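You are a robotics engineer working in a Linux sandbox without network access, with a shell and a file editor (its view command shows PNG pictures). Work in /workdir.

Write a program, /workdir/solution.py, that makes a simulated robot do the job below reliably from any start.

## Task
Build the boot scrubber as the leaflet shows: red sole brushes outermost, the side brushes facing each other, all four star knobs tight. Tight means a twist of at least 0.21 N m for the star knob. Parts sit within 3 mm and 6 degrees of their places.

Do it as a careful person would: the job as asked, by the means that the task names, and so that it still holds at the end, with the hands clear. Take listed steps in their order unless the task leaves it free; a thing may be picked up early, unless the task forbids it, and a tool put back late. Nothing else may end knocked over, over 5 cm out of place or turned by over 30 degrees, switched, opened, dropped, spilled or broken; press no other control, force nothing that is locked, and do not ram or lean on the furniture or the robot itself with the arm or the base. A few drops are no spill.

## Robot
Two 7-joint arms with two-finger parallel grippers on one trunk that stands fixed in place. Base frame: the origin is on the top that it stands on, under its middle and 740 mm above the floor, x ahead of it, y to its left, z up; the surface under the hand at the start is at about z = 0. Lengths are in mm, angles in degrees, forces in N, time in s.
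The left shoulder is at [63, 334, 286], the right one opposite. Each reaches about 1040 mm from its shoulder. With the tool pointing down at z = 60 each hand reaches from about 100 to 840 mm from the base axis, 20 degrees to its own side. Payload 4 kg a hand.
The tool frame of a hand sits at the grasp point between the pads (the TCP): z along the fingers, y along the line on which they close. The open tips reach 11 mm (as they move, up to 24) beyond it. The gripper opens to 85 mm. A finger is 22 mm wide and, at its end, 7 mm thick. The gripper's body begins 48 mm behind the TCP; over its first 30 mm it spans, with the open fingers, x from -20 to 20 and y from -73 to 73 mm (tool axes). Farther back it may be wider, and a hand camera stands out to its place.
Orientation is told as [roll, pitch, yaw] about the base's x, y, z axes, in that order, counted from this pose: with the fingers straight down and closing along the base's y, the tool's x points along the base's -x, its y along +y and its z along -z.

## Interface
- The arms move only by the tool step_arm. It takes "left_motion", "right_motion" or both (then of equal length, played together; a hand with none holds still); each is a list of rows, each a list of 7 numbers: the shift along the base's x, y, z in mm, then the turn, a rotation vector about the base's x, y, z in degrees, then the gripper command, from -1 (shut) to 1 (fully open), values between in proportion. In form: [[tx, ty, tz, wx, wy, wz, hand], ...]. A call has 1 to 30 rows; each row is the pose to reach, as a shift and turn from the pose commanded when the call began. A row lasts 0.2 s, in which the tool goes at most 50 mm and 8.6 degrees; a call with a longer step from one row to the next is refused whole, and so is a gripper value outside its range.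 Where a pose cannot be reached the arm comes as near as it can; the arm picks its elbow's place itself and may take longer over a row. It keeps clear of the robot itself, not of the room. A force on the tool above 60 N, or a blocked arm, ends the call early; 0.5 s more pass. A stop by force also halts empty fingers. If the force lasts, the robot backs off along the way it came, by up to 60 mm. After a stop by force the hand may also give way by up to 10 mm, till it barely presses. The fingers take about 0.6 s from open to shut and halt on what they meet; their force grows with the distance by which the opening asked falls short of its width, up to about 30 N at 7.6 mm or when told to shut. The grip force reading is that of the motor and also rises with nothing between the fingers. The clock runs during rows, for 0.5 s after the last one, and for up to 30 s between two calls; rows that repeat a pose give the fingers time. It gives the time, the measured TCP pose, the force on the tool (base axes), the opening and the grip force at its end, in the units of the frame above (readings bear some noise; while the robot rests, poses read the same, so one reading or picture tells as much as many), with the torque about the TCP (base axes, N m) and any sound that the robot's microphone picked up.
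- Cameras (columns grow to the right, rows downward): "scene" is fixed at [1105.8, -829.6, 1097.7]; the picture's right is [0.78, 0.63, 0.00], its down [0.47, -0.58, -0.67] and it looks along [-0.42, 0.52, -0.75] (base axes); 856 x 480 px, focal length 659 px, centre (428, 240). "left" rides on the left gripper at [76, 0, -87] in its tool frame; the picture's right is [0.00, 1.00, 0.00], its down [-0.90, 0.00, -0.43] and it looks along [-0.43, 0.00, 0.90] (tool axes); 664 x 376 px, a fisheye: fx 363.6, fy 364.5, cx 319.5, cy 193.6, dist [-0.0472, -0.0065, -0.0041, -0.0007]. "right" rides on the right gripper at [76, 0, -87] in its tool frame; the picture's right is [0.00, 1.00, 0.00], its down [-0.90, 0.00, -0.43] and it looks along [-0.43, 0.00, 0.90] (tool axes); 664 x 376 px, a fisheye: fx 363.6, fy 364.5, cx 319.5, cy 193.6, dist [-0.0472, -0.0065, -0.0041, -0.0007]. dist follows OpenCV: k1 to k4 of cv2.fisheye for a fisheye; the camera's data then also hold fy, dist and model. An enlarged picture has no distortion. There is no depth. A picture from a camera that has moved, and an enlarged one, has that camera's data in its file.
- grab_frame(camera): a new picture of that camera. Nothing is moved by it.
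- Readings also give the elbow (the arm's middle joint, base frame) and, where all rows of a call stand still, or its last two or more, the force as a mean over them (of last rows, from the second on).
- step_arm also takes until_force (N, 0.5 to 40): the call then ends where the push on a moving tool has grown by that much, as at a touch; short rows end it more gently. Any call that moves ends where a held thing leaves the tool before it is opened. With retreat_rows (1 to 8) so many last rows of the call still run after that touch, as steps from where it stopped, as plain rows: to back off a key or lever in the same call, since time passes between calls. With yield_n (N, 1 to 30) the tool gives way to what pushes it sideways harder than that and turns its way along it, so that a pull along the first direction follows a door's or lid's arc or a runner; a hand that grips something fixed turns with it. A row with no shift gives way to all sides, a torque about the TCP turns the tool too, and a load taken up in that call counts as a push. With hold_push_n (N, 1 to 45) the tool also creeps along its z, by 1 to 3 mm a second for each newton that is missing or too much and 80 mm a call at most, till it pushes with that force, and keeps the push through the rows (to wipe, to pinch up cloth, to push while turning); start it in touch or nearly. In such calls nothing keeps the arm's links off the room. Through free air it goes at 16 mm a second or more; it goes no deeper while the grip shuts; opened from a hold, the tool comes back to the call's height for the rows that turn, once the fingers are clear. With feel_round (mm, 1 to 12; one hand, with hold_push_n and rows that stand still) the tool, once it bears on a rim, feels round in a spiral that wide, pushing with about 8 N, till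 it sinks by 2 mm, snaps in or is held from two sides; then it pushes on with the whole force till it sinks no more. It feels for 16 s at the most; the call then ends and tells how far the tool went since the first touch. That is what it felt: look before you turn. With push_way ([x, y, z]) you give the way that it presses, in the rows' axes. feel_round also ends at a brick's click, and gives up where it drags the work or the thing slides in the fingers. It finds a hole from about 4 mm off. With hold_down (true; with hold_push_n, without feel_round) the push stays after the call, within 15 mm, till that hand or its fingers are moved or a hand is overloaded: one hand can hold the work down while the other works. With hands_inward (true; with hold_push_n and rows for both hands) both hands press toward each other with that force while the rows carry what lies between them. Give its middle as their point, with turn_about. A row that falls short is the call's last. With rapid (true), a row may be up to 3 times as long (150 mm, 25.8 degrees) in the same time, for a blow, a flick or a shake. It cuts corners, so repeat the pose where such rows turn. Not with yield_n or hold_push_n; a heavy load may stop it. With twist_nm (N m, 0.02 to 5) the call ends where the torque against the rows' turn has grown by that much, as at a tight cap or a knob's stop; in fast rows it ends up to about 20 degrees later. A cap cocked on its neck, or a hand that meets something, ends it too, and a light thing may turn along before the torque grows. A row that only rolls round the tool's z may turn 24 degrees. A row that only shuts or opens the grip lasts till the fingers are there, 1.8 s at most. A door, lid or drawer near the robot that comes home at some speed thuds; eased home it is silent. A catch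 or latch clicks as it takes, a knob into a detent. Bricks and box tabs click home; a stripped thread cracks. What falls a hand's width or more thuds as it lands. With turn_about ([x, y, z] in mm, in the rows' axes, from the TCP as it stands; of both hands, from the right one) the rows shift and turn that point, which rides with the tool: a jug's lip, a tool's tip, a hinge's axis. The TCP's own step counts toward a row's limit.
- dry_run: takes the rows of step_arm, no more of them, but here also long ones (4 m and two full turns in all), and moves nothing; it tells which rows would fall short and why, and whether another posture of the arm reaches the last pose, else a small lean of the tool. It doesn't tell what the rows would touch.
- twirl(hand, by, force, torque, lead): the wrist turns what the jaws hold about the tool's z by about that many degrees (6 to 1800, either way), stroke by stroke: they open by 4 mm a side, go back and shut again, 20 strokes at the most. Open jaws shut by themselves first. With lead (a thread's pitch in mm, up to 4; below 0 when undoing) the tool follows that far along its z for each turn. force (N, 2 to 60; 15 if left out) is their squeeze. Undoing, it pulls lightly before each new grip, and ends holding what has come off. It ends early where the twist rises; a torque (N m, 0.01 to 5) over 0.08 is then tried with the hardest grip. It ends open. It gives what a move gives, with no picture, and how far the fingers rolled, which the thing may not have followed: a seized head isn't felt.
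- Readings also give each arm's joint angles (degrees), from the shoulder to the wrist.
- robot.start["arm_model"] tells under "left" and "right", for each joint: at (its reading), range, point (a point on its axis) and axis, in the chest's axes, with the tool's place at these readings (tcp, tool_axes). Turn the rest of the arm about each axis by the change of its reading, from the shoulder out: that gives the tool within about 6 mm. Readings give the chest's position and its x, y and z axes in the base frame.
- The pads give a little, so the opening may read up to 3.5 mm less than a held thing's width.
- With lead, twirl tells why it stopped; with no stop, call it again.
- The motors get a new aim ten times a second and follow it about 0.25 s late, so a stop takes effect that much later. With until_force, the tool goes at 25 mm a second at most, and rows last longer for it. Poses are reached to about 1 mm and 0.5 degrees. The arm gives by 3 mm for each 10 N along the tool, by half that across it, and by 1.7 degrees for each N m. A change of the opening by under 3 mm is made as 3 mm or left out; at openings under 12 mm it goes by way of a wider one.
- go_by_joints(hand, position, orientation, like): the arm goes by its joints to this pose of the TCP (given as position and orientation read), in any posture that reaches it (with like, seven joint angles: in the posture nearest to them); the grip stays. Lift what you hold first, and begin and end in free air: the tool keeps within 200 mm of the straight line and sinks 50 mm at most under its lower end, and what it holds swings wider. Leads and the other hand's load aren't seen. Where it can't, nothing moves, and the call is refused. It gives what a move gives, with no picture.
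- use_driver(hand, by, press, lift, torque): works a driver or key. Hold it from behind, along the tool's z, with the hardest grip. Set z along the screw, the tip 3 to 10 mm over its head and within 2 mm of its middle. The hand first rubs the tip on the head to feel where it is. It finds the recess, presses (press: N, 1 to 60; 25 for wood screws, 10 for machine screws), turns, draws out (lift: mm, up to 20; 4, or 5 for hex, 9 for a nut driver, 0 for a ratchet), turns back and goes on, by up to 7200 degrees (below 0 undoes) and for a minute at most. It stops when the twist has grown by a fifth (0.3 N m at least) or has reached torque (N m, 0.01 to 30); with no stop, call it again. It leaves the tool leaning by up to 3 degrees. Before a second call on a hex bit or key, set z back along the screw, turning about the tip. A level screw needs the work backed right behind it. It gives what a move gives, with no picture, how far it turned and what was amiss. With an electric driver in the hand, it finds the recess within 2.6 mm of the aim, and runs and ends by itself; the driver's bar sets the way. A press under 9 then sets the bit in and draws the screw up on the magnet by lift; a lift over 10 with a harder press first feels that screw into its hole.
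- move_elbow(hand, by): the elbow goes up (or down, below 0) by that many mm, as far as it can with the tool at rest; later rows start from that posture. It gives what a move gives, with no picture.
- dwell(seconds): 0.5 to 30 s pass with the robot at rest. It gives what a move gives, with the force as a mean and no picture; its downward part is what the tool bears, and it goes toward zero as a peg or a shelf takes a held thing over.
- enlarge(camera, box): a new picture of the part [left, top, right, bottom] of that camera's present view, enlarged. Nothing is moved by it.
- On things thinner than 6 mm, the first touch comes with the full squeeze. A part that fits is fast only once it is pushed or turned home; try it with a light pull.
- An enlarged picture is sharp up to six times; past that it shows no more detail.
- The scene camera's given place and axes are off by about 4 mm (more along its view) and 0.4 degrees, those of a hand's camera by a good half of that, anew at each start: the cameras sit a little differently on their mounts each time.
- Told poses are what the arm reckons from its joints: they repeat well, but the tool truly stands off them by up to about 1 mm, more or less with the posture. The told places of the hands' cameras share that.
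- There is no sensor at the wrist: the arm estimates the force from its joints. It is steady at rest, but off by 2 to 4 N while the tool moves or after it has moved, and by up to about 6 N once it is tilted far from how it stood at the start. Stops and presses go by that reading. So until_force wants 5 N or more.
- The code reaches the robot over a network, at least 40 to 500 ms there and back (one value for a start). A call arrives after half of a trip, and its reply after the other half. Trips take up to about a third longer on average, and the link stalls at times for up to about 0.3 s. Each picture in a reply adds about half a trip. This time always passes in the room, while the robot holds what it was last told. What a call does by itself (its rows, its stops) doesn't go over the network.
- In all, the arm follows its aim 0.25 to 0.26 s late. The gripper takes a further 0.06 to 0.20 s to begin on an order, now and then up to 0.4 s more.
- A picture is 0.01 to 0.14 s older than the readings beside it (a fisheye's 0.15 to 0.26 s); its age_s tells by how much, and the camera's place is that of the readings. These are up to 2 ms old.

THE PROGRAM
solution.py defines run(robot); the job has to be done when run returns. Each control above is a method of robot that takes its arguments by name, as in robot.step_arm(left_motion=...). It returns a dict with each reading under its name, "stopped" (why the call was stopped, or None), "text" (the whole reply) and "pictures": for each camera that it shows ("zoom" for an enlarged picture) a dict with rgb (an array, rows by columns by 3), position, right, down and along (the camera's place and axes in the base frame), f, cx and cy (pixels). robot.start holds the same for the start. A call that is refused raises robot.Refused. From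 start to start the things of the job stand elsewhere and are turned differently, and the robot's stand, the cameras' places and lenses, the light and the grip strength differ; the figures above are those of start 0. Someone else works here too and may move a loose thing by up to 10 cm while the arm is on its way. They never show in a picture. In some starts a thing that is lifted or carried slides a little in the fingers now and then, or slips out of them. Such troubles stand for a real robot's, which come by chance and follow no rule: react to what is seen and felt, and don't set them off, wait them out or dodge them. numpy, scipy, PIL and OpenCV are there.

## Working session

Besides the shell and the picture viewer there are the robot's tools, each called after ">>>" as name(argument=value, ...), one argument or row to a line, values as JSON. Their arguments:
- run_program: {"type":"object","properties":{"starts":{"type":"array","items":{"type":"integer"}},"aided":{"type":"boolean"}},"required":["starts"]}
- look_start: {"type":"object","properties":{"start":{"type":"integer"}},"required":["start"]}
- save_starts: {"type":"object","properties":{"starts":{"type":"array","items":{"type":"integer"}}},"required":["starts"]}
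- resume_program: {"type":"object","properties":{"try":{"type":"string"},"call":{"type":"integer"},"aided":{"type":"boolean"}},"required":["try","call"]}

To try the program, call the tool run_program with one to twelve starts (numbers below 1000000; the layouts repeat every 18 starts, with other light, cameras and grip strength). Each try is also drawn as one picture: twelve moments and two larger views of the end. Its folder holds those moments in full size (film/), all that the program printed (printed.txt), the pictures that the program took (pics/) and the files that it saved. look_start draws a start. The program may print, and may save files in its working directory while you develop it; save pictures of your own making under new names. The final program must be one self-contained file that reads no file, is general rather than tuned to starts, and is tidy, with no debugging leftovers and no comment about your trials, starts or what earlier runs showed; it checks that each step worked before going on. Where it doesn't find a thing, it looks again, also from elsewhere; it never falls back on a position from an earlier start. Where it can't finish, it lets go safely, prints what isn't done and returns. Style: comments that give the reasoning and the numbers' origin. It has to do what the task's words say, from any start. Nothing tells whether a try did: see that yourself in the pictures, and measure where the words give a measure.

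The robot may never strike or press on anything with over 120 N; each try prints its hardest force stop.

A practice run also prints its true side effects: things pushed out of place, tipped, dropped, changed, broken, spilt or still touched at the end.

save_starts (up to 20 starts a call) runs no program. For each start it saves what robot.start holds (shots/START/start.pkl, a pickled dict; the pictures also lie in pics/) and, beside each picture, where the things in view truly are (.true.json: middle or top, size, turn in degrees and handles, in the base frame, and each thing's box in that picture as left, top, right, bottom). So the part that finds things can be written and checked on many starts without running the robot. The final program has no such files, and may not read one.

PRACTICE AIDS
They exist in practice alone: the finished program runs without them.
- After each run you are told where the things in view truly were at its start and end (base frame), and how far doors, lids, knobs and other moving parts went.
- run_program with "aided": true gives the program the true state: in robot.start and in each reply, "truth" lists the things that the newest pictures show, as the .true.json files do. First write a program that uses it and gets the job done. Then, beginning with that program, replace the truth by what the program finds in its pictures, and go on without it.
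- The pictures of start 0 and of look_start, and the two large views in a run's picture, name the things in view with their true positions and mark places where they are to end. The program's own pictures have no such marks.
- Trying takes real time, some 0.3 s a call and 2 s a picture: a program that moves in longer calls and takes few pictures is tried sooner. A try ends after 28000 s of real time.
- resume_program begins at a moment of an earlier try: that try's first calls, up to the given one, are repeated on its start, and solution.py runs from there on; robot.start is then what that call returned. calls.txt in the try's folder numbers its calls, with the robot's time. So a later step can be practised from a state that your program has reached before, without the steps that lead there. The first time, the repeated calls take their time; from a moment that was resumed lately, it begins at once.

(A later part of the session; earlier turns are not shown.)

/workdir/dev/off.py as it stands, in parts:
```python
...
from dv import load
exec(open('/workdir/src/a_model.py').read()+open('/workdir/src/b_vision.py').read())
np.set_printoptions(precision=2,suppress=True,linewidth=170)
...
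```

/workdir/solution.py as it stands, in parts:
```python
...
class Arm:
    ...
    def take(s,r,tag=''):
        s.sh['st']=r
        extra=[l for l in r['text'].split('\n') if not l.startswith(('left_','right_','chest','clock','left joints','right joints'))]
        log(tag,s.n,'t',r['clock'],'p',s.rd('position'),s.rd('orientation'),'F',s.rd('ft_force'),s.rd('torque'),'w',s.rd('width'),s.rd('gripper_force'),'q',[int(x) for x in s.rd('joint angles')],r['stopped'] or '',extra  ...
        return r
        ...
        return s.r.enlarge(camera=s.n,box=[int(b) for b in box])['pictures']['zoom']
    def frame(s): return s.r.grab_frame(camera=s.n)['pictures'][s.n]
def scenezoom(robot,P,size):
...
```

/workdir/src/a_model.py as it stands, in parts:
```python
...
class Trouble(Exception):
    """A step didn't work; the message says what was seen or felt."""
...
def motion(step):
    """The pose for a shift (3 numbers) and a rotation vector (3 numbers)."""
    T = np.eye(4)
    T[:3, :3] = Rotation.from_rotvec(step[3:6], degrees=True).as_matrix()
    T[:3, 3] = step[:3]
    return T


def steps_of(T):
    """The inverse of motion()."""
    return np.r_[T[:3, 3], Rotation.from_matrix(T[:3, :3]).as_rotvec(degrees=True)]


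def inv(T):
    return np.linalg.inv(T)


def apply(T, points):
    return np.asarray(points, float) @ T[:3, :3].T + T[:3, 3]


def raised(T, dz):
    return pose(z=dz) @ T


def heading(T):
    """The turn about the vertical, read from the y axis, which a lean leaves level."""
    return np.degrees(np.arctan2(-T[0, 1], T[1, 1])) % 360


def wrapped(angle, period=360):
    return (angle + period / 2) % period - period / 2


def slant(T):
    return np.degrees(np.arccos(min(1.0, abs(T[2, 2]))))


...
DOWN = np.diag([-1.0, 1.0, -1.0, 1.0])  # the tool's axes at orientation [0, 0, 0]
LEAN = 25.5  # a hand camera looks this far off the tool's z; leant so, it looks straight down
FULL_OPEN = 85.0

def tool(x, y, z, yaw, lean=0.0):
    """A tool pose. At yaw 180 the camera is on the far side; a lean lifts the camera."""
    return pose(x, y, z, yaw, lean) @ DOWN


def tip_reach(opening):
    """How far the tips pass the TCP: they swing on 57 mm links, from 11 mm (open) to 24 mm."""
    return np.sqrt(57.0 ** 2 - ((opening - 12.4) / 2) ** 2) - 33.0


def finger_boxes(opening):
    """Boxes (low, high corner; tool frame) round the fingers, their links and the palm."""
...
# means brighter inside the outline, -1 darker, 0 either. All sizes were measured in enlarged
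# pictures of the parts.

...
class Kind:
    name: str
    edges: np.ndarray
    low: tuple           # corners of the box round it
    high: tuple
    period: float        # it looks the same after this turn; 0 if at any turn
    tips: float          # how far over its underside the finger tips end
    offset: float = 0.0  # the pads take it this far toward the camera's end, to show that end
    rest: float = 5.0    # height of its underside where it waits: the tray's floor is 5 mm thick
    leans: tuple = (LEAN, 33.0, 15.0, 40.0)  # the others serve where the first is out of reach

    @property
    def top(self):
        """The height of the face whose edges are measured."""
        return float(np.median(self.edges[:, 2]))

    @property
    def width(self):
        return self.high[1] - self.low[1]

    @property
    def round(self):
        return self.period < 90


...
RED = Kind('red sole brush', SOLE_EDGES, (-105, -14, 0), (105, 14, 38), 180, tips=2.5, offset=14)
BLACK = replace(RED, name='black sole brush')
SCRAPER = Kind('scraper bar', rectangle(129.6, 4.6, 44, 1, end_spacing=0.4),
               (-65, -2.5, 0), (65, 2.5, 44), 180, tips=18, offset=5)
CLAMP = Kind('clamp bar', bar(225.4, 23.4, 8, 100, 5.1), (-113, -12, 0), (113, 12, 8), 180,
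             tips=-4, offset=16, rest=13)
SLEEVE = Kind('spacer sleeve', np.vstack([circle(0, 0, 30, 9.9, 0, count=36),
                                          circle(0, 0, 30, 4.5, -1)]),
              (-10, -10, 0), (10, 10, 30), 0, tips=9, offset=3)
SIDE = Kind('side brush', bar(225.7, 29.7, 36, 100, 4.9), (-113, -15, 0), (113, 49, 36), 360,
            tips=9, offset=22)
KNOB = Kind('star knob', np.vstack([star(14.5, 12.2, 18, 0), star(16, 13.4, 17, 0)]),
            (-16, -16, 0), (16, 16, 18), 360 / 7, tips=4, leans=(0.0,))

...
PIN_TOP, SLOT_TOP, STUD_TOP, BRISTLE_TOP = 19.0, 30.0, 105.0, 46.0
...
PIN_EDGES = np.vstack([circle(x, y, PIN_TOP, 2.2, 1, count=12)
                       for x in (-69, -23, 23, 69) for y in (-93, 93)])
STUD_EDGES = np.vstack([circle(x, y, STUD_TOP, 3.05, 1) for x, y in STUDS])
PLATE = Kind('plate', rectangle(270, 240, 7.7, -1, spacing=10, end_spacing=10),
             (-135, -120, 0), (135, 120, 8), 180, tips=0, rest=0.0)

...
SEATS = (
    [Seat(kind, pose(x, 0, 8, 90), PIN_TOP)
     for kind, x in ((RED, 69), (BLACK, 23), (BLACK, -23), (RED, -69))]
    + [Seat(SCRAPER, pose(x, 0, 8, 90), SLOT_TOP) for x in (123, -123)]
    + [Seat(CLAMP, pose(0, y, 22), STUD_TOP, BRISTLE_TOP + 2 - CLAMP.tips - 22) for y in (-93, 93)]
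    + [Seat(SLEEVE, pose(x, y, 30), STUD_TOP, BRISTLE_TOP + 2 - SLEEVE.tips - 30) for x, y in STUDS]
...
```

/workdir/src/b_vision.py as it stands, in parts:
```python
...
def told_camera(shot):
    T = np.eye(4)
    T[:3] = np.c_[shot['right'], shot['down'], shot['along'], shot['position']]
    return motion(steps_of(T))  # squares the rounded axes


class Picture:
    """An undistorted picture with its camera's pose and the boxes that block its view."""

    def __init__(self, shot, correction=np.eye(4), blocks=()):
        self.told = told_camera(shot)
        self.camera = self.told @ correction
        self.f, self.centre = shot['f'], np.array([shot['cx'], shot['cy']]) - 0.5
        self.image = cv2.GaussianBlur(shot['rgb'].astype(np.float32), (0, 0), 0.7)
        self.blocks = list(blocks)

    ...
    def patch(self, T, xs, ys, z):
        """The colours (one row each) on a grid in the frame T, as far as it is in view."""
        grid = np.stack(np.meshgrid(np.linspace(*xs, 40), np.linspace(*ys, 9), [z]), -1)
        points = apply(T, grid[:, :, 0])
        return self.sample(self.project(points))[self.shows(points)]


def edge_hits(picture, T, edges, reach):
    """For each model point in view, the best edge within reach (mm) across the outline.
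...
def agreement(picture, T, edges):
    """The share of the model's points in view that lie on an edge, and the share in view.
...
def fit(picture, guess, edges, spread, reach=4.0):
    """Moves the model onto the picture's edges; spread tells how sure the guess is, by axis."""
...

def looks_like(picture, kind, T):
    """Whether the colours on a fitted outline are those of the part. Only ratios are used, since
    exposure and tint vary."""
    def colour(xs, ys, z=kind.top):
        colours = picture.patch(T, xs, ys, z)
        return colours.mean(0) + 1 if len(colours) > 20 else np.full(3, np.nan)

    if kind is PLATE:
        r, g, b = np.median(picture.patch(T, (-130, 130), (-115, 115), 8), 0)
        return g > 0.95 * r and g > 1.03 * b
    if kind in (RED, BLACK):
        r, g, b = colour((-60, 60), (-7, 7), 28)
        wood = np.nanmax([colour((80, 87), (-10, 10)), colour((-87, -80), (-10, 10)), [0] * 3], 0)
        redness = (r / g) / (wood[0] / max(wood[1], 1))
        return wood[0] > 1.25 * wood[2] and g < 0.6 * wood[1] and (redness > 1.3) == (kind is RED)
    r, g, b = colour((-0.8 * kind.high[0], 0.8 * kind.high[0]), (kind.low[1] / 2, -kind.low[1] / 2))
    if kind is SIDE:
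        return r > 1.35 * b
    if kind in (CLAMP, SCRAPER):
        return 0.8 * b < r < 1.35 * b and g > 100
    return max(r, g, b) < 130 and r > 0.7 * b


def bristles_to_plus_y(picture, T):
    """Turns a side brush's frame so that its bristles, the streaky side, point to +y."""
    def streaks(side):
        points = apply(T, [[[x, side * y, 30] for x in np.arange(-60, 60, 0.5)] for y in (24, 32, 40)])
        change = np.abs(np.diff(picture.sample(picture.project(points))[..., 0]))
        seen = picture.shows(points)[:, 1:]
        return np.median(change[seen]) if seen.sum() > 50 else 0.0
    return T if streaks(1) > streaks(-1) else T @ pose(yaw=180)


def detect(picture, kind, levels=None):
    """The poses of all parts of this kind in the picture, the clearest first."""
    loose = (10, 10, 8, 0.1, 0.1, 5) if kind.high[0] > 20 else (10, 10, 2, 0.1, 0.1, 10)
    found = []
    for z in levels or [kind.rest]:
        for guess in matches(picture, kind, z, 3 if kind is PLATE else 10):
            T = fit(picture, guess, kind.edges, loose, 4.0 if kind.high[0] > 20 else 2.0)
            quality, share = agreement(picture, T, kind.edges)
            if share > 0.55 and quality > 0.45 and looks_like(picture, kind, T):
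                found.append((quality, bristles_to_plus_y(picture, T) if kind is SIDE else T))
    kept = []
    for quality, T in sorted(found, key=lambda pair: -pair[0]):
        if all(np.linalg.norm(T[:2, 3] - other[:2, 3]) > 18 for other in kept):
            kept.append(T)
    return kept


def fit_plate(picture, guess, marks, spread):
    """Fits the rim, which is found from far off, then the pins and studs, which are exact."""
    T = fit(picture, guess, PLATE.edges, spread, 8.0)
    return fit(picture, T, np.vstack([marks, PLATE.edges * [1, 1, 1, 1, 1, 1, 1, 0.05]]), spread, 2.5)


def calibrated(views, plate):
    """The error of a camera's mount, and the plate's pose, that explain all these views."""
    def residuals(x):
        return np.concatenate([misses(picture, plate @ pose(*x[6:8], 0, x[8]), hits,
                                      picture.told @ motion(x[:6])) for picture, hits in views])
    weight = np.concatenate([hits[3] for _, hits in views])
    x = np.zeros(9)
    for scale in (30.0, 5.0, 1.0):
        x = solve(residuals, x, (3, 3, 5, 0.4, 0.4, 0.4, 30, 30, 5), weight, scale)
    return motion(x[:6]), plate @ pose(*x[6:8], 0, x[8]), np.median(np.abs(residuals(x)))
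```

```bash
cd /workdir && python3 - <<'EOF'
s=open('src/b_vision.py').read()
i=s.index("def looks_like");j=s.index("def bristles_to_plus_y")
s=s[:i]+'''def looks_like(picture, kind, T):
    """Whether the colours on a fitted outline are those of the part. Ratios count most, since
    exposure and tint vary."""
    def colour(xs, ys, z=kind.top, statistic=np.median):
        colours = picture.patch(T, xs, ys, z)
        return statistic(colours, 0) + 1 if len(colours) > 20 else np.full(3, np.nan)

    half_x, half_y = 0.6 * kind.high[0], -0.6 * kind.low[1]
    r, g, b = colour((-half_x, half_x), (-half_y, half_y))
    if kind is PLATE:
        return g > 0.98 * r and g > 1.08 * b
    if kind in (RED, BLACK):
        r, g, b = colour((-60, 60), (-7, 7), 28, np.mean)
        wood = np.nanmax([colour((80, 87), (-10, 10)), colour((-87, -80), (-10, 10)), [1] * 3], 0)
        is_red = r / g > 1.3 * wood[0] / wood[1]
        return wood[0] > 1.25 * wood[2] and g < 0.6 * wood[1] and is_red == (kind is RED)
    if kind is SIDE:
        return r > 1.35 * b
    if kind is SCRAPER:  # a bright strip on its own, unlike the leaflet's margin
        beside = max(colour((-50, 50), ys)[2] for ys in ((5, 9), (-9, -5)))
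        return r < 1.35 * b and not beside > 0.8 * b
    if kind is CLAMP:
        return 0.8 * b < r < 1.35 * b and g > 100
    grain = colour((-half_x, half_x), (-half_y, half_y), statistic=np.std)[0]  # bristles have much
    return max(r, g, b) < 150 and 0.7 * b < r < 1.4 * b and (kind is SLEEVE or grain < 0.2 * r)


'''+s[j:]
s=s.replace("share > 0.55 and quality > 0.45 and looks_like","share > 0.5 and quality > kind.quality and looks_like")
open('src/b_vision.py','w').write(s)
s=open('src/a_model.py').read()
s=s.replace('''out of reach

''','''out of reach
    quality: float = 0.7  # this share of its outline must lie on edges

''',1)
s=s.replace("360 / 7, tips=4, leans=(0.0,))","360 / 7, tips=4, leans=(0.0,), quality=0.45)")
s=s.replace("180, tips=0, rest=0.0)","180, tips=0, rest=0.0, quality=0.45)")
open('src/a_model.py','w').write(s)
EOF
cat > src/c_arm.py <<'EOF'


# ---------------------------------------------------------------------------------- moving

class Arm:
    """One arm with its gripper and its camera."""

    def __init__(self, robot, name, readings):
        self.robot, self.name, self.readings = robot, name, readings
        self.side = 1 if name == 'left' else -1
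        self.shoulder = np.array([60.0, 330.0 * self.side, 286.0])
        self.home = tool(420, 470 * self.side, 300, 180)
        self.mount = inv(self.pose) @ told_camera(robot.start['pictures'][name])
        self.correction = np.eye(4)  # from the camera's told pose to its true one
        self.command = 1.0

    @property
    def pose(self):
        roll, pitch, yaw = self.readings[self.name + '_orientation']
        return pose(*self.readings[self.name + '_position'], yaw, pitch, roll) @ DOWN

    @property
    def opening(self):
        return self.readings[self.name + '_width']

    def call(self, control, **arguments):
        try:
            reply = getattr(self.robot, control)(**arguments)
        except self.robot.Refused as refusal:
            raise Trouble(f'{control} was refused: {refusal}')
        self.readings.update(reply)
        return reply

    def bearing(self, T):
        """The direction from the shoulder to T."""
        return np.degrees(np.arctan2(*(T[1::-1, 3] - self.shoulder[1::-1])))

    def stretch(self, T):
        """The distance from the shoulder to the wrist, which is 309.5 mm behind the TCP."""
        return np.linalg.norm(apply(T, [0, 0, -309.5]) - self.shoulder)

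    def reaches(self, T):
        """The links (421 and 314 mm) and the elbow's range bound the stretch; the last joint's
        range of 175 degrees either way bounds the heading."""
        return 265 < self.stretch(T) < 724 and abs(heading(T) - 180 - self.bearing(T)) < 160

    def within_reach(self, T):
        """T, shifted on its level toward or away from the shoulder as far as needed."""
        way = pose(yaw=self.bearing(T))[:2, 0]
        for _ in range(100):
            if 290 < self.stretch(T) < 710:
                break
            T = pose(*way * (5 if self.stretch(T) < 500 else -5)) @ T
        return T

    def unfold(self):
        """Swings the hand from its start, next to the last joint's limit, to mid range."""
        self.move(pose(450, 380 * self.side, 380) @ pose(*-self.pose[:3, 3]) @ self.pose)
        elbow_up = [-20.0, 40.0, 0.0, 85.0, 0.0, 50.0, 20.0]
        self.call('go_by_joints', hand=self.name, position=self.home[:3, 3].tolist(),
                  orientation=[0, 0, 180], like=elbow_up)

    def move(self, *goals, stride=40.0, rest=1, **options):
        """Goes straight to each goal in turn. Returns why it was stopped, or None."""
        path = [self.pose]
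        for goal in goals:
            path += between(path[-1], goal, stride)
        path += path[-1:] * rest
        for first in range(0, len(path) - 1, 21):  # 21 rows turn by less than half a turn
            start, *poses = path[first:first + 22]
            rows = [[*(T[:3, 3] - start[:3, 3]), *steps_of(T @ inv(start))[3:], self.command]
                    for T in poses]
            stopped = self.call('step_arm', **{self.name + '_motion': np.round(rows, 3).tolist()},
                                **options)['stopped']
            if stopped:
                return stopped
        return None

    def go(self, *goals, **options):
        """A move through free air, which has to arrive."""
        stopped = self.move(*goals, **options)
        short = np.linalg.norm(self.pose[:3, 3] - goals[-1][:3, 3])
        if stopped or short > 5:
            raise Trouble(f'the {self.name} hand ended {short:.0f} mm short ({stopped})')

    def travel(self, goal, **options):
        """Up, across and down. With the TCP at CARRY, a held part's underside clears the studs."""
        lifted = [raised(T, max(0.0, CARRY - T[2, 3])) for T in (self.pose, goal)]
        self.go(*lifted, goal, **options)

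    def park(self):
        if np.linalg.norm(self.pose[:3, 3] - self.home[:3, 3]) > 10:
            self.travel(self.home, rest=0)

    def set_opening(self, opening):
        """Sets the opening that the next move asks for."""
        self.command = float(np.clip(2 * opening / FULL_OPEN - 1, -1, 1))

    def grip(self, opening):
        self.set_opening(opening)
        self.call('step_arm', **{self.name + '_motion': [[0, 0, 0, 0, 0, 0, self.command]] * 2})

    def aimed_at(self, point, distance, like):
        """The tool pose, turned as like, whose camera has the point straight ahead."""
        camera = like @ self.mount
        return self.within_reach(pose(*(point - apply(camera, [0, 0, distance]))) @ like)

    def look(self):
        """The middle of the fisheye's view, 67 degrees square, without distortion."""
        shot = self.call('enlarge', camera=self.name, box=[132, 0, 508, 376])['pictures']['zoom']
        return Picture(shot, self.correction, [(self.pose, *box) for box in finger_boxes(self.opening)])


def between(start, goal, stride):
    """Poses on the straight way, at most stride and 8 degrees apart. Large turns about the
    vertical keep away from heading 0, which is out of the last joint's range."""
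    turn = heading(goal) - heading(start)
    if abs(wrapped(turn)) < 30:
        turn = wrapped(turn)
    shift = goal[:3, 3] - start[:3, 3]
    rest = steps_of(inv(pose(yaw=turn) @ start) @ goal) * [0, 0, 0, 1, 1, 1]
    count = int(np.ceil(max(np.linalg.norm(shift) / stride, (abs(turn) + np.linalg.norm(rest)) / 8) - 0.001))
    poses = [pose(yaw=turn * k / count) @ start @ motion(rest * k / count) for k in range(1, count + 1)]
    for k, T in enumerate(poses, 1):
        T[:3, 3] = start[:3, 3] + shift * k / count
    return poses
EOF
cat > src/d_job.py <<'EOF'


# ---------------------------------------------------------------------------------- the job

KINDS = (RED, BLACK, SCRAPER, CLAMP, SLEEVE, SIDE, KNOB)
FLAT = (5, 5, 0.01, 0.01, 0.01, 1)  # how sure a pose is (see fit), for a thing at a known height


def grasp_of(kind, T, yaw, lean):
    """The tool pose that takes a part lying at T."""
    middle = apply(T, [0, (kind.low[1] + kind.high[1]) / 2, kind.tips])
    # A leant finger, 22 mm wide, is lowest at one corner.
    tips = tool(*middle, yaw, lean)
    tips[:3, 3] += pose(yaw=yaw)[:3, :3] @ [-kind.offset, 0, 11 * np.sin(np.radians(lean))]
    return tips @ pose(z=-tip_reach(kind.width))


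class Job:
    def __init__(self, robot):
        self.robot = robot
        readings = dict(robot.start)
        self.arms = [Arm(robot, name, readings) for name in ('right', 'left')]
        self.plate = None
        self.done = []
        self.seen = {kind: [] for kind in KINDS}  # loose parts, as last seen

    def use(self, arm):
        for other in self.arms:
            if other is not arm:
                other.park()

    def arms_by_distance(self, point):
        return sorted(self.arms, key=lambda arm: np.linalg.norm(arm.shoulder[:2] - point[:2]))

    def look_at(self, arm, point, distance, like):
        self.use(arm)
        arm.travel(arm.aimed_at(point, distance, like), rest=2)
        return arm.look()

    def look_down(self, arm, point, distance):
        """With the wrist on the arm's own side, where it reaches farthest."""
        arm.set_opening(FULL_OPEN)
        return self.look_at(arm, point, distance, tool(0, 0, 0, 180 - 90 * arm.side, LEAN))

    # ------------------------------------------------------------------------------ the plate

    def marks(self):
        """The tops of the pins and studs that no part covers yet."""
        kinds = [seat.kind for seat in self.done]
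        studs = STUD_EDGES[kinds.count(KNOB) * len(STUD_EDGES) // 4:]
        return studs if CLAMP in kinds else np.vstack([studs, PIN_EDGES])

    def plate_in(self, picture, guess, spread):
        T = fit_plate(picture, guess, self.marks(), spread)
        return T if agreement(picture, T, self.marks())[0] > 0.6 else None

    def find_plate(self):
        scene = Picture(self.call_scene())
        spots = [T[:3, 3] for T in detect(scene, PLATE)]
        for spot in spots + [np.array([x, y, 0.0]) for y in (0, -200, 200) for x in (450, 650)]:
            picture = self.look_down(self.arms_by_distance(spot)[0], spot, 380)
            for T in detect(picture, PLATE):
                T = self.plate_in(picture, T, (10, 10, 5, 0.3, 0.3, 2))
                if T is not None:
                    self.plate = pose(*T[:2, 3], 0, wrapped(heading(T), 180))
                    return
        raise Trouble("the plate isn't to be seen")

    def call_scene(self):
        return self.robot.grab_frame(camera='scene')['pictures']['scene']

    def calibrate(self, arm):
        """Views from three sides and at two leans tell the mount's error from the plate's place."""
        views, own = [], 180 - 90 * arm.side
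        for yaw, lean in ((own, LEAN), (own, 5), (180, LEAN), (180, 0), (360 - own, 0)):
            picture = self.look_at(arm, apply(self.plate, [0, 0, 50]), 280, tool(0, 0, 0, yaw, lean))
            T = self.plate_in(picture, self.plate, (10, 10, 5, 0.3, 0.3, 2))
            if T is not None:
                views.append((picture, edge_hits(picture, T, self.marks(), 0.6)))
                arm.correction, self.plate, miss = calibrated(views, self.plate)
        if len(views) < 4 or miss > 0.8:
            raise Trouble(f"the {arm.name} camera's views of the plate don't agree")

    def measure_plate(self, picture):
        T = self.plate_in(picture, self.plate, FLAT)
        if T is None:
            raise Trouble("the plate isn't where it was")
        self.plate = T

    def view_seat(self, arm, seat, like):
        """A picture with the seat's pins or studs in it, past whatever the hand holds."""
        if seat.kind.round:
            return self.look_at(arm, apply(self.plate, [*seat.pose[:2, 3], STUD_TOP]), 190, like)
        ahead = -30 * pose(yaw=heading(like))[:3, 0]
        return self.look_at(arm, self.plate[:3, 3] + ahead, 300, like)

    # ------------------------------------------------------------------------------ loose parts

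    def loose(self, picture, kind):
        mounted = [apply(self.plate, seat.pose[:3, 3]) for seat in self.done if seat.kind is kind]
        return [T for T in detect(picture, kind)
                if all(np.linalg.norm(T[:2, 3] - point[:2]) > 12 for point in mounted)]

    def search(self, kind):
        """Yields rough poses of loose parts: those seen before, then those of a new look round."""
        spots = [(0, -340), (0, 340), (0, -450), (0, 450), (0, 0), (-150, -300), (-150, 300)]
        while True:
            while self.seen[kind]:
                yield self.seen[kind].pop(0)
            if not spots:
                return
            spot = apply(self.plate, [*spots.pop(0), 0])
            picture = self.look_down(self.arms_by_distance(spot)[0], spot, 420)
            for other in {seat.kind for seat in SEATS if seat not in self.done}:
                found = self.loose(picture, other)
                self.seen[other] = found + [T for T in self.seen[other] if all(
                    np.linalg.norm(T[:2, 3] - new[:2, 3]) > 18 for new in found)]

    def tool_at(self, arm, place, kind, held):
        """The tool pose that brings the held part to this place, or None if out of reach."""
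        T = place @ inv(held)
        turns = [180 + arm.bearing(place) - heading(T)] if kind.round else np.arange(0, 360, kind.period)
        poses = sorted((place @ pose(yaw=turn) @ inv(held) for turn in turns),
                       key=lambda T: abs(heading(T) - 180 + 45 * arm.side))
        return next((T for T in poses if arm.reaches(T) and arm.reaches(raised(T, CARRY - T[2, 3]))), None)

    def plan(self, kind, T, place):
        """The arm and the grasp with which a part can be taken at T and brought to the place."""
        for arm in self.arms_by_distance(T[:3, 3]):
            # Round parts stand in rows along the plate, with the tray's rim close beside them.
            axis = heading(self.plate) + 90 if kind.round else heading(T)
            yaws = sorted([axis % 360, (axis + 180) % 360], key=lambda yaw: abs(yaw - 180 + 90 * arm.side))
            for lean in kind.leans:
                for yaw in yaws:
                    grasp = grasp_of(kind, T, yaw, lean)
                    if arm.reaches(grasp) and arm.reaches(raised(grasp, CARRY - grasp[2, 3])) \
                            and self.tool_at(arm, place, kind, inv(grasp) @ T) is not None:
                        return arm, grasp
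        return None, None

    def fetch(self, seat):
        """Finds and takes a part for the seat. Returns the arm and the part's pose in its tool."""
        kind, place = seat.kind, self.plate @ seat.pose
        for rough in self.search(kind):
            arm, grasp = self.plan(kind, rough, place)
            if arm is None:
                arm, grasp = self.plan(kind, rough, self.relay_place())
                if arm is None:
                    continue
                held = self.take(arm, kind, rough, grasp)
                if held is not None:
                    self.set_down(arm, kind, held, self.relay_place())
                continue
            held = self.take(arm, kind, rough, grasp)
            if held is not None:
                return arm, held
        raise Trouble(f'no loose {kind.name} is to be seen within reach')

    def relay_place(self):
        return self.plate @ pose(0, -93, 96)

    def take(self, arm, kind, rough, grasp):
        """Measures the part from close by and grips it. Returns None if it isn't there now."""
        arm.set_opening(FULL_OPEN)
        top = apply(rough, [0, 0, kind.top])
        picture = self.look_at(arm, top, 170 if kind.round else 230, grasp)
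        found = detect(picture, kind, [rough[2, 3]])
        T = min(found, key=lambda T: np.linalg.norm(T[:2, 3] - rough[:2, 3]), default=None)
        if T is None or np.linalg.norm(T[:2, 3] - rough[:2, 3]) > 15:
            self.seen[kind] = self.loose(picture, kind) + self.seen[kind]
            return None
        level = min((0.0, 5.0, 8.0, 13.0, 96.0), key=lambda z: abs(z - T[2, 3]) - 3 * (z == kind.rest))
        T = fit(picture, pose(*T[:2, 3], level, heading(T)), kind.edges, FLAT, 2.0)
        yaw = heading(grasp) + (0 if kind.round else wrapped(heading(T) - heading(grasp), 180))
        grasp = grasp_of(kind, T, yaw, slant(grasp))
        arm.set_opening(kind.width + 17)
        arm.go(raised(grasp, kind.high[2] + 15), rest=2)
        if arm.move(grasp, stride=5, until_force=10):
            raise Trouble(f'the fingers met something on the way to the {kind.name}')
        arm.grip(0)
        if abs(arm.opening - kind.width) > 3:
            raise Trouble(f'the fingers shut to {arm.opening:.0f} mm, not on the {kind.name}')
        held = self.in_hand(arm, arm.look(), kind, inv(arm.pose) @ T, at_rest=True)
        arm.go(raised(arm.pose, 30), stride=10, rest=0)
        return held

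    def in_hand(self, arm, picture, kind, held, at_rest=False):
        """The held part's pose in the tool. The pads fix all but its slide and turn in their plane."""
        if abs(arm.opening - kind.width) > 3:
            raise Trouble(f'the {kind.name} has left the fingers')
        free = not at_rest and kind is not SCRAPER
        spread = (4, 4 if kind.round else 1, 4 if free else 0.01, 0.01,
                  3 if free and not kind.round else 0.01, 10 if kind is KNOB else 1)
        T = fit(picture, arm.pose @ held, kind.edges, spread, 3.0)
        return inv(arm.pose) @ T

    def set_down(self, arm, kind, held, place):
        goal = self.tool_at(arm, place, kind, held)
        arm.travel(raised(goal, 20), rest=2)
        arm.move(raised(goal, -1), stride=2, until_force=8)
        self.seen[kind].insert(0, arm.pose @ held)
        self.let_go(arm, kind)

    def let_go(self, arm, kind):
        arm.grip(kind.width + 7)
        arm.go(raised(arm.pose, max(20.0, CARRY - arm.pose[2, 3])), stride=20, rest=0)

    # ------------------------------------------------------------------------------ mounting

    def mount(self, arm, seat, held):
        kind = seat.kind
        like = self.tool_at(arm, self.plate @ seat.pose, kind, held)
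        picture = self.view_seat(arm, seat, like)
        self.measure_plate(picture)
        held = self.in_hand(arm, picture, kind, held)

        def at(z):
            place = raised(self.plate @ seat.pose, z - seat.pose[2, 3])
            return self.tool_at(arm, place, kind, held)

        arm.travel(at(seat.entry + 15), rest=2)
        held = self.in_hand(arm, arm.look(), kind, held)
        arm.go(at(seat.entry + 6), stride=5, rest=2)
        arm.go(at(seat.entry + 2), stride=5, rest=2)
        if kind is KNOB:
            return self.screw(arm, seat, held, at)
        arm.move(at(seat.entry - 8), stride=2, until_force=10)
        held = self.in_hand(arm, arm.look(), kind, held)
        lowest = seat.pose[2, 3] + seat.release
        arm.move(at(lowest - (0 if seat.release else 0.5)), stride=4, until_force=12)
        held = self.in_hand(arm, arm.look(), kind, held)
        self.let_go(arm, kind)
        self.check(arm, seat, like)

    def screw(self, arm, seat, held, at):
        raise Trouble('knobs are next')

    def check(self, arm, seat, like):
        arm.set_opening(FULL_OPEN)
        picture = self.view_seat(arm, seat, like)
        self.measure_plate(picture)
        place = self.plate @ seat.pose
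        T = fit(picture, place, seat.kind.edges, (3, 3, 3, 0.01, 0.01 if seat.kind.round else 2, 2), 3.0)
        return steps_of(inv(place) @ T), agreement(picture, T, seat.kind.edges)

    def build(self):
        for arm in self.arms:
            arm.unfold()
        self.find_plate()
        for arm in self.arms:
            self.calibrate(arm)
        for seat in SEATS:
            self.mount(*self.with_seat(seat))
            self.done.append(seat)

    def with_seat(self, seat):
        arm, held = self.fetch(seat)
        return arm, seat, held


def run(robot):
    job = Job(robot)
    try:
        job.build()
    except Trouble as trouble:
        print(trouble)
EOF
sed -i 's/^FULL_OPEN = 85.0/FULL_OPEN = 85.0\nCARRY = 162.0/' src/a_model.py
cat > dev/debug.py <<'EOF'


# ======== development only ========
import time as _time, traceback as _tb, pickle as _pk
np.set_printoptions(precision=2, suppress=True, linewidth=200)
_N = [0]
def _log(*a):
    with open('log.txt', 'a') as f: print(*a, file=f)
def _s(v):
    if isinstance(v, np.ndarray) and v.shape == (4, 4):
        e = Rotation.from_matrix(v[:3, :3] if v[2, 2] > 0 else v[:3, :3] @ DOWN[:3, :3]).as_euler('xyz', degrees=True)
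        return '<%.1f %.1f %.1f r%.1f p%.1f y%.1f>' % (*v[:3, 3], *e)
    if isinstance(v, (Arm, Kind)): return v.name
    if isinstance(v, Seat): return f'{v.kind.name}#{SEATS.index(v)}'
    if isinstance(v, Picture): return 'pic%s' % getattr(v, 'n', '')
    if isinstance(v, (list, tuple)): return '[' + ' '.join(_s(x) for x in v) + ']'
    if isinstance(v, float): return '%.2f' % v
    if isinstance(v, np.ndarray) and v.size > 12: return '..'
    if callable(v): return '-'
    return str(v)
_call = Arm.call
def _c(self, control, **k):
    r = _call(self, control, **k); _N[0] += 1
    if control in ('enlarge', 'grab_frame'): return r
    g = lambda n: self.readings[self.name + '_' + n]
    extra = [l for l in r['text'].split('\n') if l and not l.startswith(('left_', 'right_', 'chest', 'clock', 'left joints', 'right joints'))]
    _log('     ', _N[0], control[:5], self.name[0], 't', r['clock'], _s(self.pose), 'F', g('ft_force'), g('torque'), 'w', g('width'), 'q', [int(x) for x in g('joint angles')],
         {a: b for a, b in k.items() if 'motion' not in a and a != 'hand'} or '', extra or '')
    return r
Arm.call = _c
_look = Arm.look
def _l(self):
    p = _look(self); p.n = _N[0]; _PICS.append((p.n, self.name, self.correction, self.pose, self.opening)); return p
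_PICS = []
Arm.look = _l
_move = Arm.move
def _m(self, *goals, **k):
    r = _move(self, *goals, **k)
    d = steps_of(inv(goals[-1]) @ self.pose); R = goals[-1][:3, :3]
    _log('         err', R @ d[:3], R @ d[3:]); return r
Arm.move = _m
_ih = Job.in_hand
def _i(self, arm, picture, kind, held, *a, **k):
    h = _ih(self, arm, picture, kind, held, *a, **k); T = arm.pose @ h
    _log('   IN_HAND', kind.name, _s(picture), 'change', steps_of(inv(held) @ h), 'on plate', _s(inv(self.plate) @ T), 'q', np.round(agreement(picture, T, kind.edges), 2))
    _HELD.append((picture.n, kind.name, h, self.plate)); return h
_HELD = []
Job.in_hand = _i
def _wrap(name):
    f = getattr(Job, name)
    def w(self, *a, **k):
        if name in ('fetch', 'mount', 'calibrate', 'install'): _log('>>', name, _s(a))
        try: r = f(self, *a, **k)
        except Trouble as e:
            _log('  !!', name, e); raise
        _log('  ', name, _s(a), '->', _s(r), 'plate ' + _s(self.plate) if 'plate' in name else '', 'corr %s' % steps_of(a[0].correction) if name == 'calibrate' else '')
        return r
    setattr(Job, name, w)
for _n in list(vars(Job)):
    if callable(getattr(Job, _n)) and _n not in ('__init__', 'in_hand', 'use', 'arms_by_distance', 'look_at', 'look_down', 'marks', 'search', 'tool_at', 'call_scene', 'view_seat', 'with_seat', 'relay_place', 'plate_in', 'let_go', 'spots', 'place_of'): _wrap(_n)
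_init = Job.__init__
_J = []
def _in(self, robot): _init(self, robot); _J.append(self)
Job.__init__ = _in
_run = run
def run(robot):
    t = _time.time()
    try: _run(robot)
    except Exception: _log(_tb.format_exc()); print(_tb.format_exc()[-600:])
    finally:
        _pk.dump((_PICS, _HELD), open('dbg.pkl', 'wb'))
        print('done', len(_J[0].done), 'calls', _N[0], 'clock', _J[0].arms[0].readings['clock'], 'real %.0f' % (_time.time() - t), 'cpu %.0f' % _time.process_time())
EOF
cat > build.sh <<'EOF'
#!/bin/sh
# usage: build.sh [extra dev files]
cd /workdir && cat src/*.py "$@" > solution.py && python3 -c "import solution" && rm -rf __pycache__ && wc -l solution.py
EOF
chmod +x build.sh; ./build.sh dev/debug.py
```

```text
916 solution.py
```

>>> run_program(
  starts=[3,2,6],
)

```text
start 3: the program ran to its end; ended at 314 s after 184 calls; force stops 0; side effects: none; picture: runs/006_start3/film.png
truly, at the start (base frame, mm): scrubber plate middle [570.0, 40.0, 53.0], turned 91.0 degrees; red sole brush middle [607.0, -259.0, 24.0], turned 89.0 degrees; black sole brush middle [665.0, -260.0, 24.0], turned 89.0 degrees; black sole brush middle [491.0, -257.0, 24.0], turned 89.0 degrees; red sole brush middle [549.0, -258.0, 24.0], turned 89.0 degrees; scraper bar middle [435.0, -259.0, 27.0], turned 89.0 degrees; clamp bar middle [670.0, 336.0, 17.0], turned 91.0 degrees; side brush middle [540.0, 334.0, 23.0], turned 91.0 degrees; scraper bar middle [395.0, -258.0, 27.0], turned 89.0 degrees; clamp bar middle [616.0, 335.0, 17.0], turned 91.0 degrees; side brush middle [440.0, 333.0, 23.0], turned 91.0 degrees; spacer sleeve middle [655.0, -410.0, 20.0], turned 89.0 degrees; spacer sleeve middle [585.0, -409.0, 20.0], turned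 89.0 degrees; spacer sleeve middle [515.0, -407.0, 20.0], turned 89.0 degrees; spacer sleeve middle [445.0, -406.0, 20.0], turned 89.0 degrees; star knob middle [657.0, 494.0, 14.0], turned 91.0 degrees
truly, at the end (base frame, mm): scrubber plate middle [570.0, 40.0, 53.0], turned 91.0 degrees; red sole brush middle [638.0, 41.0, 28.0], turned 90.0 degrees; black sole brush middle [593.0, 40.0, 28.0], turned 91.0 degrees; black sole brush middle [547.0, 40.0, 28.0], turned 91.0 degrees; red sole brush middle [500.0, 40.0, 28.0], turned 90.0 degrees; scraper bar middle [693.0, 42.0, 31.0], turned 91.0 degrees; clamp bar middle [670.0, 336.0, 17.0], turned 91.0 degrees; side brush middle [540.0, 334.0, 23.0], turned 91.0 degrees; scraper bar middle [447.0, 40.0, 43.0], turned 91.0 degrees; clamp bar middle [571.0, -54.0, 27.0], turned -180.0 degrees; side brush middle [440.0, 333.0, 23.0], turned 91.0 degrees; spacer sleeve middle [655.0, -410.0, 20.0], turned 89.0 degrees; spacer sleeve middle [585.0, -409.0, 20.0], turned 89.0 degrees; spacer sleeve middle [515.0, -407.0, 20.0], turned 89.0 degrees; spacer sleeve middle [445.0, -406.0, 20.0], turned 89.0 degrees; star knob middle [657.0, 494.0, 14.0], turned 91.0 degrees
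the plate isn't where it was
done 6 calls 183 clock 313.9 real 292 cpu 13

start 2: the program ran to its end; ended at 300 s after 163 calls; force stops 0; side effects: none; picture: runs/006_start2/film.png
truly, at the start (base frame, mm): scrubber plate middle [615.0, -12.0, 53.0], turned 92.0 degrees; red sole brush middle [662.0, -310.0, 24.0], turned 86.0 degrees; black sole brush middle [720.0, -314.0, 24.0], turned 86.0 degrees; black sole brush middle [546.0, -302.0, 24.0], turned 86.0 degrees; red sole brush middle [604.0, -306.0, 24.0], turned 86.0 degrees; scraper bar middle [490.0, -301.0, 27.0], turned 86.0 degrees; clamp bar middle [711.0, 288.0, 17.0], turned 93.0 degrees; side brush middle [581.0, 281.0, 23.0], turned 93.0 degrees; scraper bar middle [450.0, -298.0, 27.0], turned 86.0 degrees; clamp bar middle [657.0, 285.0, 17.0], turned 93.0 degrees; side brush middle [482.0, 275.0, 23.0], turned 93.0 degrees; spacer sleeve middle [702.0, -463.0, 20.0], turned 86.0 degrees; spacer sleeve middle [632.0, -458.0, 20.0], turned 86.0 degrees; spacer sleeve middle [563.0, -454.0, 20.0], turned 86.0 degrees; spacer sleeve middle [493.0, -449.0, 20.0], turned 86.0 degrees; star knob middle [692.0, 446.0, 14.0], turned 93.0 degrees
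truly, at the end (base frame, mm): scrubber plate middle [615.0, -12.0, 53.0], turned 92.0 degrees; red sole brush middle [684.0, -9.0, 28.0], turned 92.0 degrees; black sole brush middle [592.0, -12.0, 28.0], turned 92.0 degrees; black sole brush middle [638.0, -11.0, 28.0], turned 92.0 degrees; red sole brush middle [546.0, -14.0, 28.0], turned 92.0 degrees; scraper bar middle [490.0, -301.0, 27.0], turned 86.0 degrees; clamp bar middle [711.0, 288.0, 17.0], turned 93.0 degrees; side brush middle [581.0, 281.0, 23.0], turned 93.0 degrees; scraper bar middle [737.0, -5.0, 43.0], turned 92.0 degrees; clamp bar middle [657.0, 285.0, 17.0], turned 93.0 degrees; side brush middle [482.0, 275.0, 23.0], turned 93.0 degrees; spacer sleeve middle [702.0, -463.0, 20.0], turned 86.0 degrees; spacer sleeve middle [632.0, -458.0, 20.0], turned 86.0 degrees; spacer sleeve middle [563.0, -454.0, 20.0], turned 86.0 degrees; spacer sleeve middle [493.0, -449.0, 20.0], turned 86.0 degrees; star knob middle [692.0, 446.0, 14.0], turned 93.0 degrees
no loose scraper bar is to be seen within reach
done 5 calls 162 clock 299.5 real 271 cpu 26

start 6: the program ran to its end; ended at 93 s after 40 calls; force stops 0; side effects: scrub sole3 is still touched; picture: runs/006_start6/film.png
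truly, at the start (base frame, mm): scrubber plate middle [465.0, -6.0, 53.0], turned 86.0 degrees; red sole brush middle [552.0, -284.0, 24.0], turned 94.0 degrees; black sole brush middle [609.0, -280.0, 24.0], turned 94.0 degrees; black sole brush middle [436.0, -291.0, 24.0], turned 94.0 degrees; red sole brush middle [494.0, -287.0, 24.0], turned 94.0 degrees; scraper bar middle [380.0, -298.0, 27.0], turned 94.0 degrees; clamp bar middle [614.0, 263.0, 17.0], turned 88.0 degrees; side brush middle [484.0, 267.0, 23.0], turned 88.0 degrees; scraper bar middle [340.0, -301.0, 27.0], turned 94.0 degrees; clamp bar middle [560.0, 265.0, 17.0], turned 88.0 degrees; side brush middle [384.0, 270.0, 23.0], turned 88.0 degrees; spacer sleeve middle [612.0, -430.0, 20.0], turned 94.0 degrees; spacer sleeve middle [542.0, -435.0, 20.0], turned 94.0 degrees; spacer sleeve middle [473.0, -439.0, 20.0], turned 94.0 degrees; spacer sleeve middle [403.0, -444.0, 20.0], turned 94.0 degrees; star knob middle [609.0, 421.0, 14.0], turned 88.0 degrees
truly, at the end (base frame, mm): scrubber plate middle [465.0, -6.0, 53.0], turned 86.0 degrees; red sole brush middle [552.0, -284.0, 24.0], turned 94.0 degrees; black sole brush middle [609.0, -280.0, 24.0], turned 94.0 degrees; black sole brush middle [436.0, -291.0, 24.0], turned 94.0 degrees; red sole brush middle [463.0, -10.0, 146.0], turned 86.0 degrees; scraper bar middle [380.0, -298.0, 27.0], turned 94.0 degrees; clamp bar middle [614.0, 263.0, 17.0], turned 88.0 degrees; side brush middle [484.0, 267.0, 23.0], turned 88.0 degrees; scraper bar middle [340.0, -301.0, 27.0], turned 94.0 degrees; clamp bar middle [560.0, 265.0, 17.0], turned 88.0 degrees; side brush middle [384.0, 270.0, 23.0], turned 88.0 degrees; spacer sleeve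 middle [612.0, -430.0, 20.0], turned 94.0 degrees; spacer sleeve middle [542.0, -435.0, 20.0], turned 94.0 degrees; spacer sleeve middle [473.0, -439.0, 20.0], turned 94.0 degrees; spacer sleeve middle [403.0, -444.0, 20.0], turned 94.0 degrees; star knob middle [609.0, 421.0, 14.0], turned 88.0 degrees
the red sole brush has left the fingers
done 0 calls 39 clock 92.3 real 70 cpu 7
```

```bash
cd /workdir && sed -n 1,110p runs/006_start3/log.txt | cut -c1-210 | grep -v "^ *err" | cut -c1-200 | sed -n 14,75p
```

```text
   calibrate [right] -> None  corr [ 2.22  2.02  2.55  0.15  0.04 -0.04]
>> calibrate [left]
      18 step_ r t 53.3 <419.1 -469.5 299.9 r-0.1 p0.5 y179.9> F [1.8, -1.1, -0.4] [0.21, 0.52, 0.01] w 85.1 q [-53, 15, -40, 94, 10, 73, 10]  
      19 step_ l t 57.5 <570.1 71.5 218.4 r0.3 p25.8 y90.1> F [-0.6, 1.3, -2.4] [-0.51, -0.01, -0.08] w 85.1 q [-12, 44, -50, 78, 11, 57, 60]  
      21 step_ l t 59.6 <568.5 8.1 219.1 r-0.2 p4.6 y90.0> F [0.0, 0.1, -3.0] [-0.12, -0.14, -0.1] w 85.1 q [14, 46, -36, 60, 23, 77, 44]  
      23 step_ l t 64.0 <537.8 40.4 219.1 r-0.1 p25.7 y179.9> F [0.3, 1.5, -2.3] [-0.02, -0.18, -0.15] w 85.1 q [39, 25, -1, 96, 26, 40, -57]  
      25 step_ l t 66.5 <615.3 40.3 215.0 r0.0 p0.1 y179.8> F [-0.7, 0.5, -1.7] [-0.17, -0.23, 0.08] w 85.1 q [23, 48, -10, 49, 7, 82, -31]  
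      27 step_ l t 70.4 <570.1 85.0 216.0 r0.2 p-0.2 y-89.6> F [-0.6, 1.0, -1.2] [-0.11, -0.23, -0.11] w 85.1 q [29, 38, 8, 68, -5, 73, -112]  
   calibrate [left] -> None  corr [-1.78  0.9   0.81  0.11 -0.12 -0.07]
>> fetch [red sole brush#0]
      29 step_ l t 74.0 <419.5 470.4 299.8 r0.0 p0.5 y179.5> F [-0.4, 2.4, -1.2] [-0.37, -0.33, 0.07] w 85.1 q [-45, 13, -30, 94, 6, 73, 14]  
      30 step_ r t 78.2 <574.4 -331.0 310.1 r0.1 p25.6 y-89.7> F [1.9, -1.2, -0.5] [0.26, 0.35, 0.04] w 85.1 q [-42, 44, -61, 66, 12, 84, 80]  
   loose [pic31 red sole brush] -> [<607.1 -259.0 5.9 r-0.0 p0.0 y88.7> <549.3 -257.7 6.2 r0.0 p0.0 y88.7>]  
   loose [pic31 side brush] -> []  
   loose [pic31 star knob] -> []  
   loose [pic31 spacer sleeve] -> [<444.9 -404.9 5.1 r0.0 p0.0 y-0.0> <584.7 -408.1 4.7 r0.0 p0.0 y0.3> <515.1 -406.6 4.7 r0.0 p-0.0 y0.8> <654.5 -409.9 5.0 r-0.0 p0.0 y0.0>]  
   loose [pic31 black sole brush] -> [<664.8 -260.3 5.7 r-0.0 p0.0 y88.6> <491.6 -256.3 6.0 r0.0 p0.0 y88.7>]  
   loose [pic31 clamp bar] -> []  
   loose [pic31 scraper bar] -> [<435.2 -257.7 3.9 r0.0 p0.0 y88.7> <395.2 -257.1 4.3 r0.0 p0.0 y88.7>]  
   plan [red sole brush <607.1 -259.0 5.9 r-0.0 p0.0 y88.7> <639.3 40.6 8.0 r0.0 p0.0 y90.6>] -> [right <607.2 -255.1 34.4 r0.0 p25.5 y-91.3>]  
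      32 step_ r t 84.1 <606.0 -289.9 140.6 r0.0 p25.3 y-91.4> F [0.3, -1.0, -0.3] [0.18, 0.24, -0.03] w 85.1 q [-36, 55, -54, 78, 19, 61, 77]  
      34 step_ r t 86.3 <607.2 -254.9 86.2 r0.0 p25.2 y-91.4> F [-0.1, -1.9, 1.0] [0.17, -0.02, -0.02] w 45.2 q [-32, 59, -51, 82, 21, 52, 74]  
      35 step_ r t 89.5 <607.6 -255.6 34.1 r0.3 p25.6 y-91.3> F [0.6, -0.2, -0.4] [-0.09, 0.16, 0.24] w 45.2 q [-31, 63, -49, 83, 24, 47, 75] {'until_force': 10} 
      36 step_ r t 91.0 <607.7 -255.5 34.2 r0.3 p25.6 y-91.3> F [0.8, -0.5, -0.7] [-0.02, 0.15, 0.25] w 28.1 q [-31, 63, -49, 83, 24, 47, 75]  
   IN_HAND red sole brush pic37 change [-0.48 -0.88 -0.    0.    0.   -0.27] on plate <34.9 -299.8 5.0 r0.0 p0.0 y87.8> q [1.   0.43]
      38 step_ r t 92.8 <607.8 -255.6 63.3 r0.3 p25.6 y-91.3> F [-0.8, -1.4, -1.0] [0.2, 0.02, -0.43] w 28.1 q [-32, 61, -50, 83, 22, 49, 75]  
   take [right red sole brush <607.1 -259.0 5.9 r-0.0 p0.0 y88.7> <607.2 -255.1 34.4 r0.0 p25.5 y-91.3>] -> <-16.3 0.5 24.6 r-0.2 p25.6 y-179.8>  
   fetch [red sole brush#0] -> [right <-16.3 0.5 24.6 r-0.2 p25.6 y-179.8>]  
>> mount [right red sole brush#0 <-16.3 0.5 24.6 r-0.2 p25.6 y-179.8>]
      39 step_ r t 96.1 <569.0 39.0 190.5 r-0.0 p25.7 y-89.3> F [0.7, -2.1, -0.8] [0.26, 0.12, 0.03] w 28.1 q [1, 50, -49, 72, 18, 54, 49]  
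   measure_plate [pic40] -> None plate <569.8 39.9 -0.0 r-0.0 p0.0 y0.5> 
   IN_HAND red sole brush pic40 change [ 0.44 -0.18 -0.33  0.   -0.07  0.07] on plate <-0.1 -4.5 161.0 r0.3 p-0.2 y90.2> q [0.99 0.43]
      41 step_ r t 98.7 <638.3 44.0 63.0 r0.2 p25.5 y-89.0> F [0.7, -1.1, -2.4] [0.22, 0.21, 0.12] w 28.1 q [4, 66, -45, 61, 23, 50, 55]  
   IN_HAND red sole brush pic42 change [-0.09  0.42  1.31 -0.    0.59  0.05] on plate <68.9 -0.3 34.8 r0.1 p0.6 y90.4> q [1.   0.43]
      43 step_ r t 100.6 <637.9 44.2 54.0 r0.6 p25.9 y-89.3> F [0.4, 0.7, -1.9] [-0.02, 0.28, 0.12] w 28.1 q [4, 67, -45, 63, 23, 48, 54]  
      44 step_ r t 102.0 <638.7 43.9 49.1 r0.2 p26.2 y-89.5> F [1.1, -1.2, -0.2] [0.17, 0.43, 0.15] w 28.1 q [3, 67, -45, 62, 23, 48, 55]  
      45 step_ r t 103.9 <638.5 43.7 39.2 r0.2 p26.2 y-89.5> F [1.4, -0.3, -1.3] [0.14, 0.48, 0.18] w 28.1 q [4, 68, -45, 62, 23, 47, 55] {'until_force': 10} 
   IN_HAND red sole brush pic46 change [ 0.15 -0.35 -0.79  0.   -0.61 -0.01] on plate <69.4 -0.1 10.1 r0.1 p-0.7 y89.9> q [0.9  0.43]
      47 step_ r t 105.5 <638.0 44.7 38.0 r0.3 p25.6 y-89.5> F [1.4, -0.4, 1.4] [0.03, 0.43, 0.09] w 28.1 q [4, 68, -44, 62, 23, 48, 55] {'until_force': 12} 
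   IN_HAND red sole brush pic48 change [-0.6   0.07 -0.31 -0.   -0.25  0.01] on plate <68.9 0.0 8.7 r0.0 p-0.3 y89.9> q [0.9  0.43]
      49 step_ r t 107.4 <637.8 44.6 36.5 r0.3 p25.6 y-89.5> F [0.5, 0.0, 1.3] [-0.12, 0.33, 0.07] w 35.3 q [4, 68, -44, 62, 23, 47, 55]  
      50 step_ r t 109.6 <637.6 45.0 162.4 r0.3 p25.6 y-89.5> F [-0.5, -1.9, 0.3] [0.39, 0.06, -0.29] w 35.3 q [4, 59, -48, 56, 21, 61, 53]  
      51 step_ r t 111.1 <568.6 38.0 189.9 r0.3 p25.7 y-89.0> F [1.0, -1.0, -1.0] [0.44, 0.36, -0.22] w 85.1 q [0, 50, -50, 73, 19, 54, 48]  
   measure_plate [pic52] -> None plate <570.1 39.8 -0.0 r-0.0 p0.0 y0.5> 
   check [right red sole brush#0 <638.6 44.6 37.2 r0.3 p25.6 y-89.1>] -> [[ 0.31  0.91  1.38 -0.   -1.07  0.12] [0.80 0.65]]  
   mount [right red sole brush#0 <-16.3 0.5 24.6 r-0.2 p25.6 y-179.8>] -> None  
>> fetch [black sole brush#1]
   plan [black sole brush <664.8 -260.3 5.7 r-0.0 p0.0 y88.6> <593.1 40.0 8.0 r0.0 p0.0 y90.5>] -> [right <664.9 -256.4 34.1 r0.0 p25.5 y-91.4>]  
      53 step_ r t 114.7 <664.4 -291.3 140.3 r0.1 p25.4 y-91.4> F [0.5, -0.2, -0.2] [0.02, 0.08, 0.15] w 85.1 q [-30, 60, -52, 63, 20, 68, 79]  
      55 step_ r t 116.9 <665.4 -255.1 86.6 r-0.1 p25.4 y-91.4> F [1.0, -1.3, 0.2] [0.08, 0.31, 0.09] w 45.2 q [-26, 64, -50, 67, 21, 60, 77]  
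      56 step_ r t 120.0 <665.4 -256.7 32.6 r-0.1 p25.4 y-91.4> F [-0.3, -1.6, -0.2] [0.09, -0.1, -0.11] w 45.2 q [-27, 69, -50, 68, 24, 56, 77] {'until_force': 10} 
      57 step_ r t 121.6 <665.6 -256.7 32.8 r0.0 p25.4 y-91.3> F [-0.3, -0.3, -0.1] [-0.09, -0.13, -0.12] w 28.1 q [-27, 69, -50, 68, 24, 56, 77]  
   IN_HAND black sole brush pic58 change [-0.75 -0.81 -0.    0.    0.   -0.13] on plate <93.7 -301.4 5.0 r-0.0 p-0.0 y88.1> q [0.99 0.43]
      59 step_ r t 123.3 <665.7 -256.2 63.5 r-0.1 p25.4 y-91.4> F [2.1, -0.2, -2.0] [0.31, 0.34, -0.16] w 28.1 q [-27, 66, -51, 67, 23, 59, 76]  
   take [right black sole brush <664.8 -260.3 5.7 r-0.0 p0.0 y88.6> <664.9 -256.4 34.1 r0.0 p25.5 y-91.4>] -> <-15.6 0.7 23.4 r0.1 p25.4 y-179.9>  
   fetch [black sole brush#1] -> [right <-15.6 0.7 23.4 r0.1 p25.4 y-179.9>]  
>> mount [right black sole brush#1 <-15.6 0.7 23.4 r0.1 p25.4 y-179.9>]
      60 step_ r t 126.7 <569.9 39.6 189.8 r0.1 p25.7 y-89.3> F [1.6, -1.1, -1.0] [0.22, 0.34, 0.02] w 28.1 q [0, 50, -50, 72, 18, 54, 48]  
   measure_plate [pic61] -> None plate <570.1 39.6 -0.0 r-0.0 p0.0 y0.5> 
   IN_HAND black sole brush pic61 change [ 0.07  0.01 -3.66 -0.   -2.19  0.01] on plate <0.6 -3.9 158.3 r-0.1 p-2.5 y90.1> q [0.97 0.42]
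      62 step_ r t 129.0 <592.1 44.2 65.3 r0.1 p23.2 y-89.2> F [0.1, -0.4, -1.6] [0.06, 0.27, 0.04] w 28.1 q [5, 61, -43, 72, 23, 45, 49]  
   IN_HAND black sole brush pic63 change [ 0.24  0.34  0.18  0.    0.11 -0.  ] on plate <22.5 -0.6 34.2 r-0.1 p0.1 y90.2> q [0.97 0.42]
```

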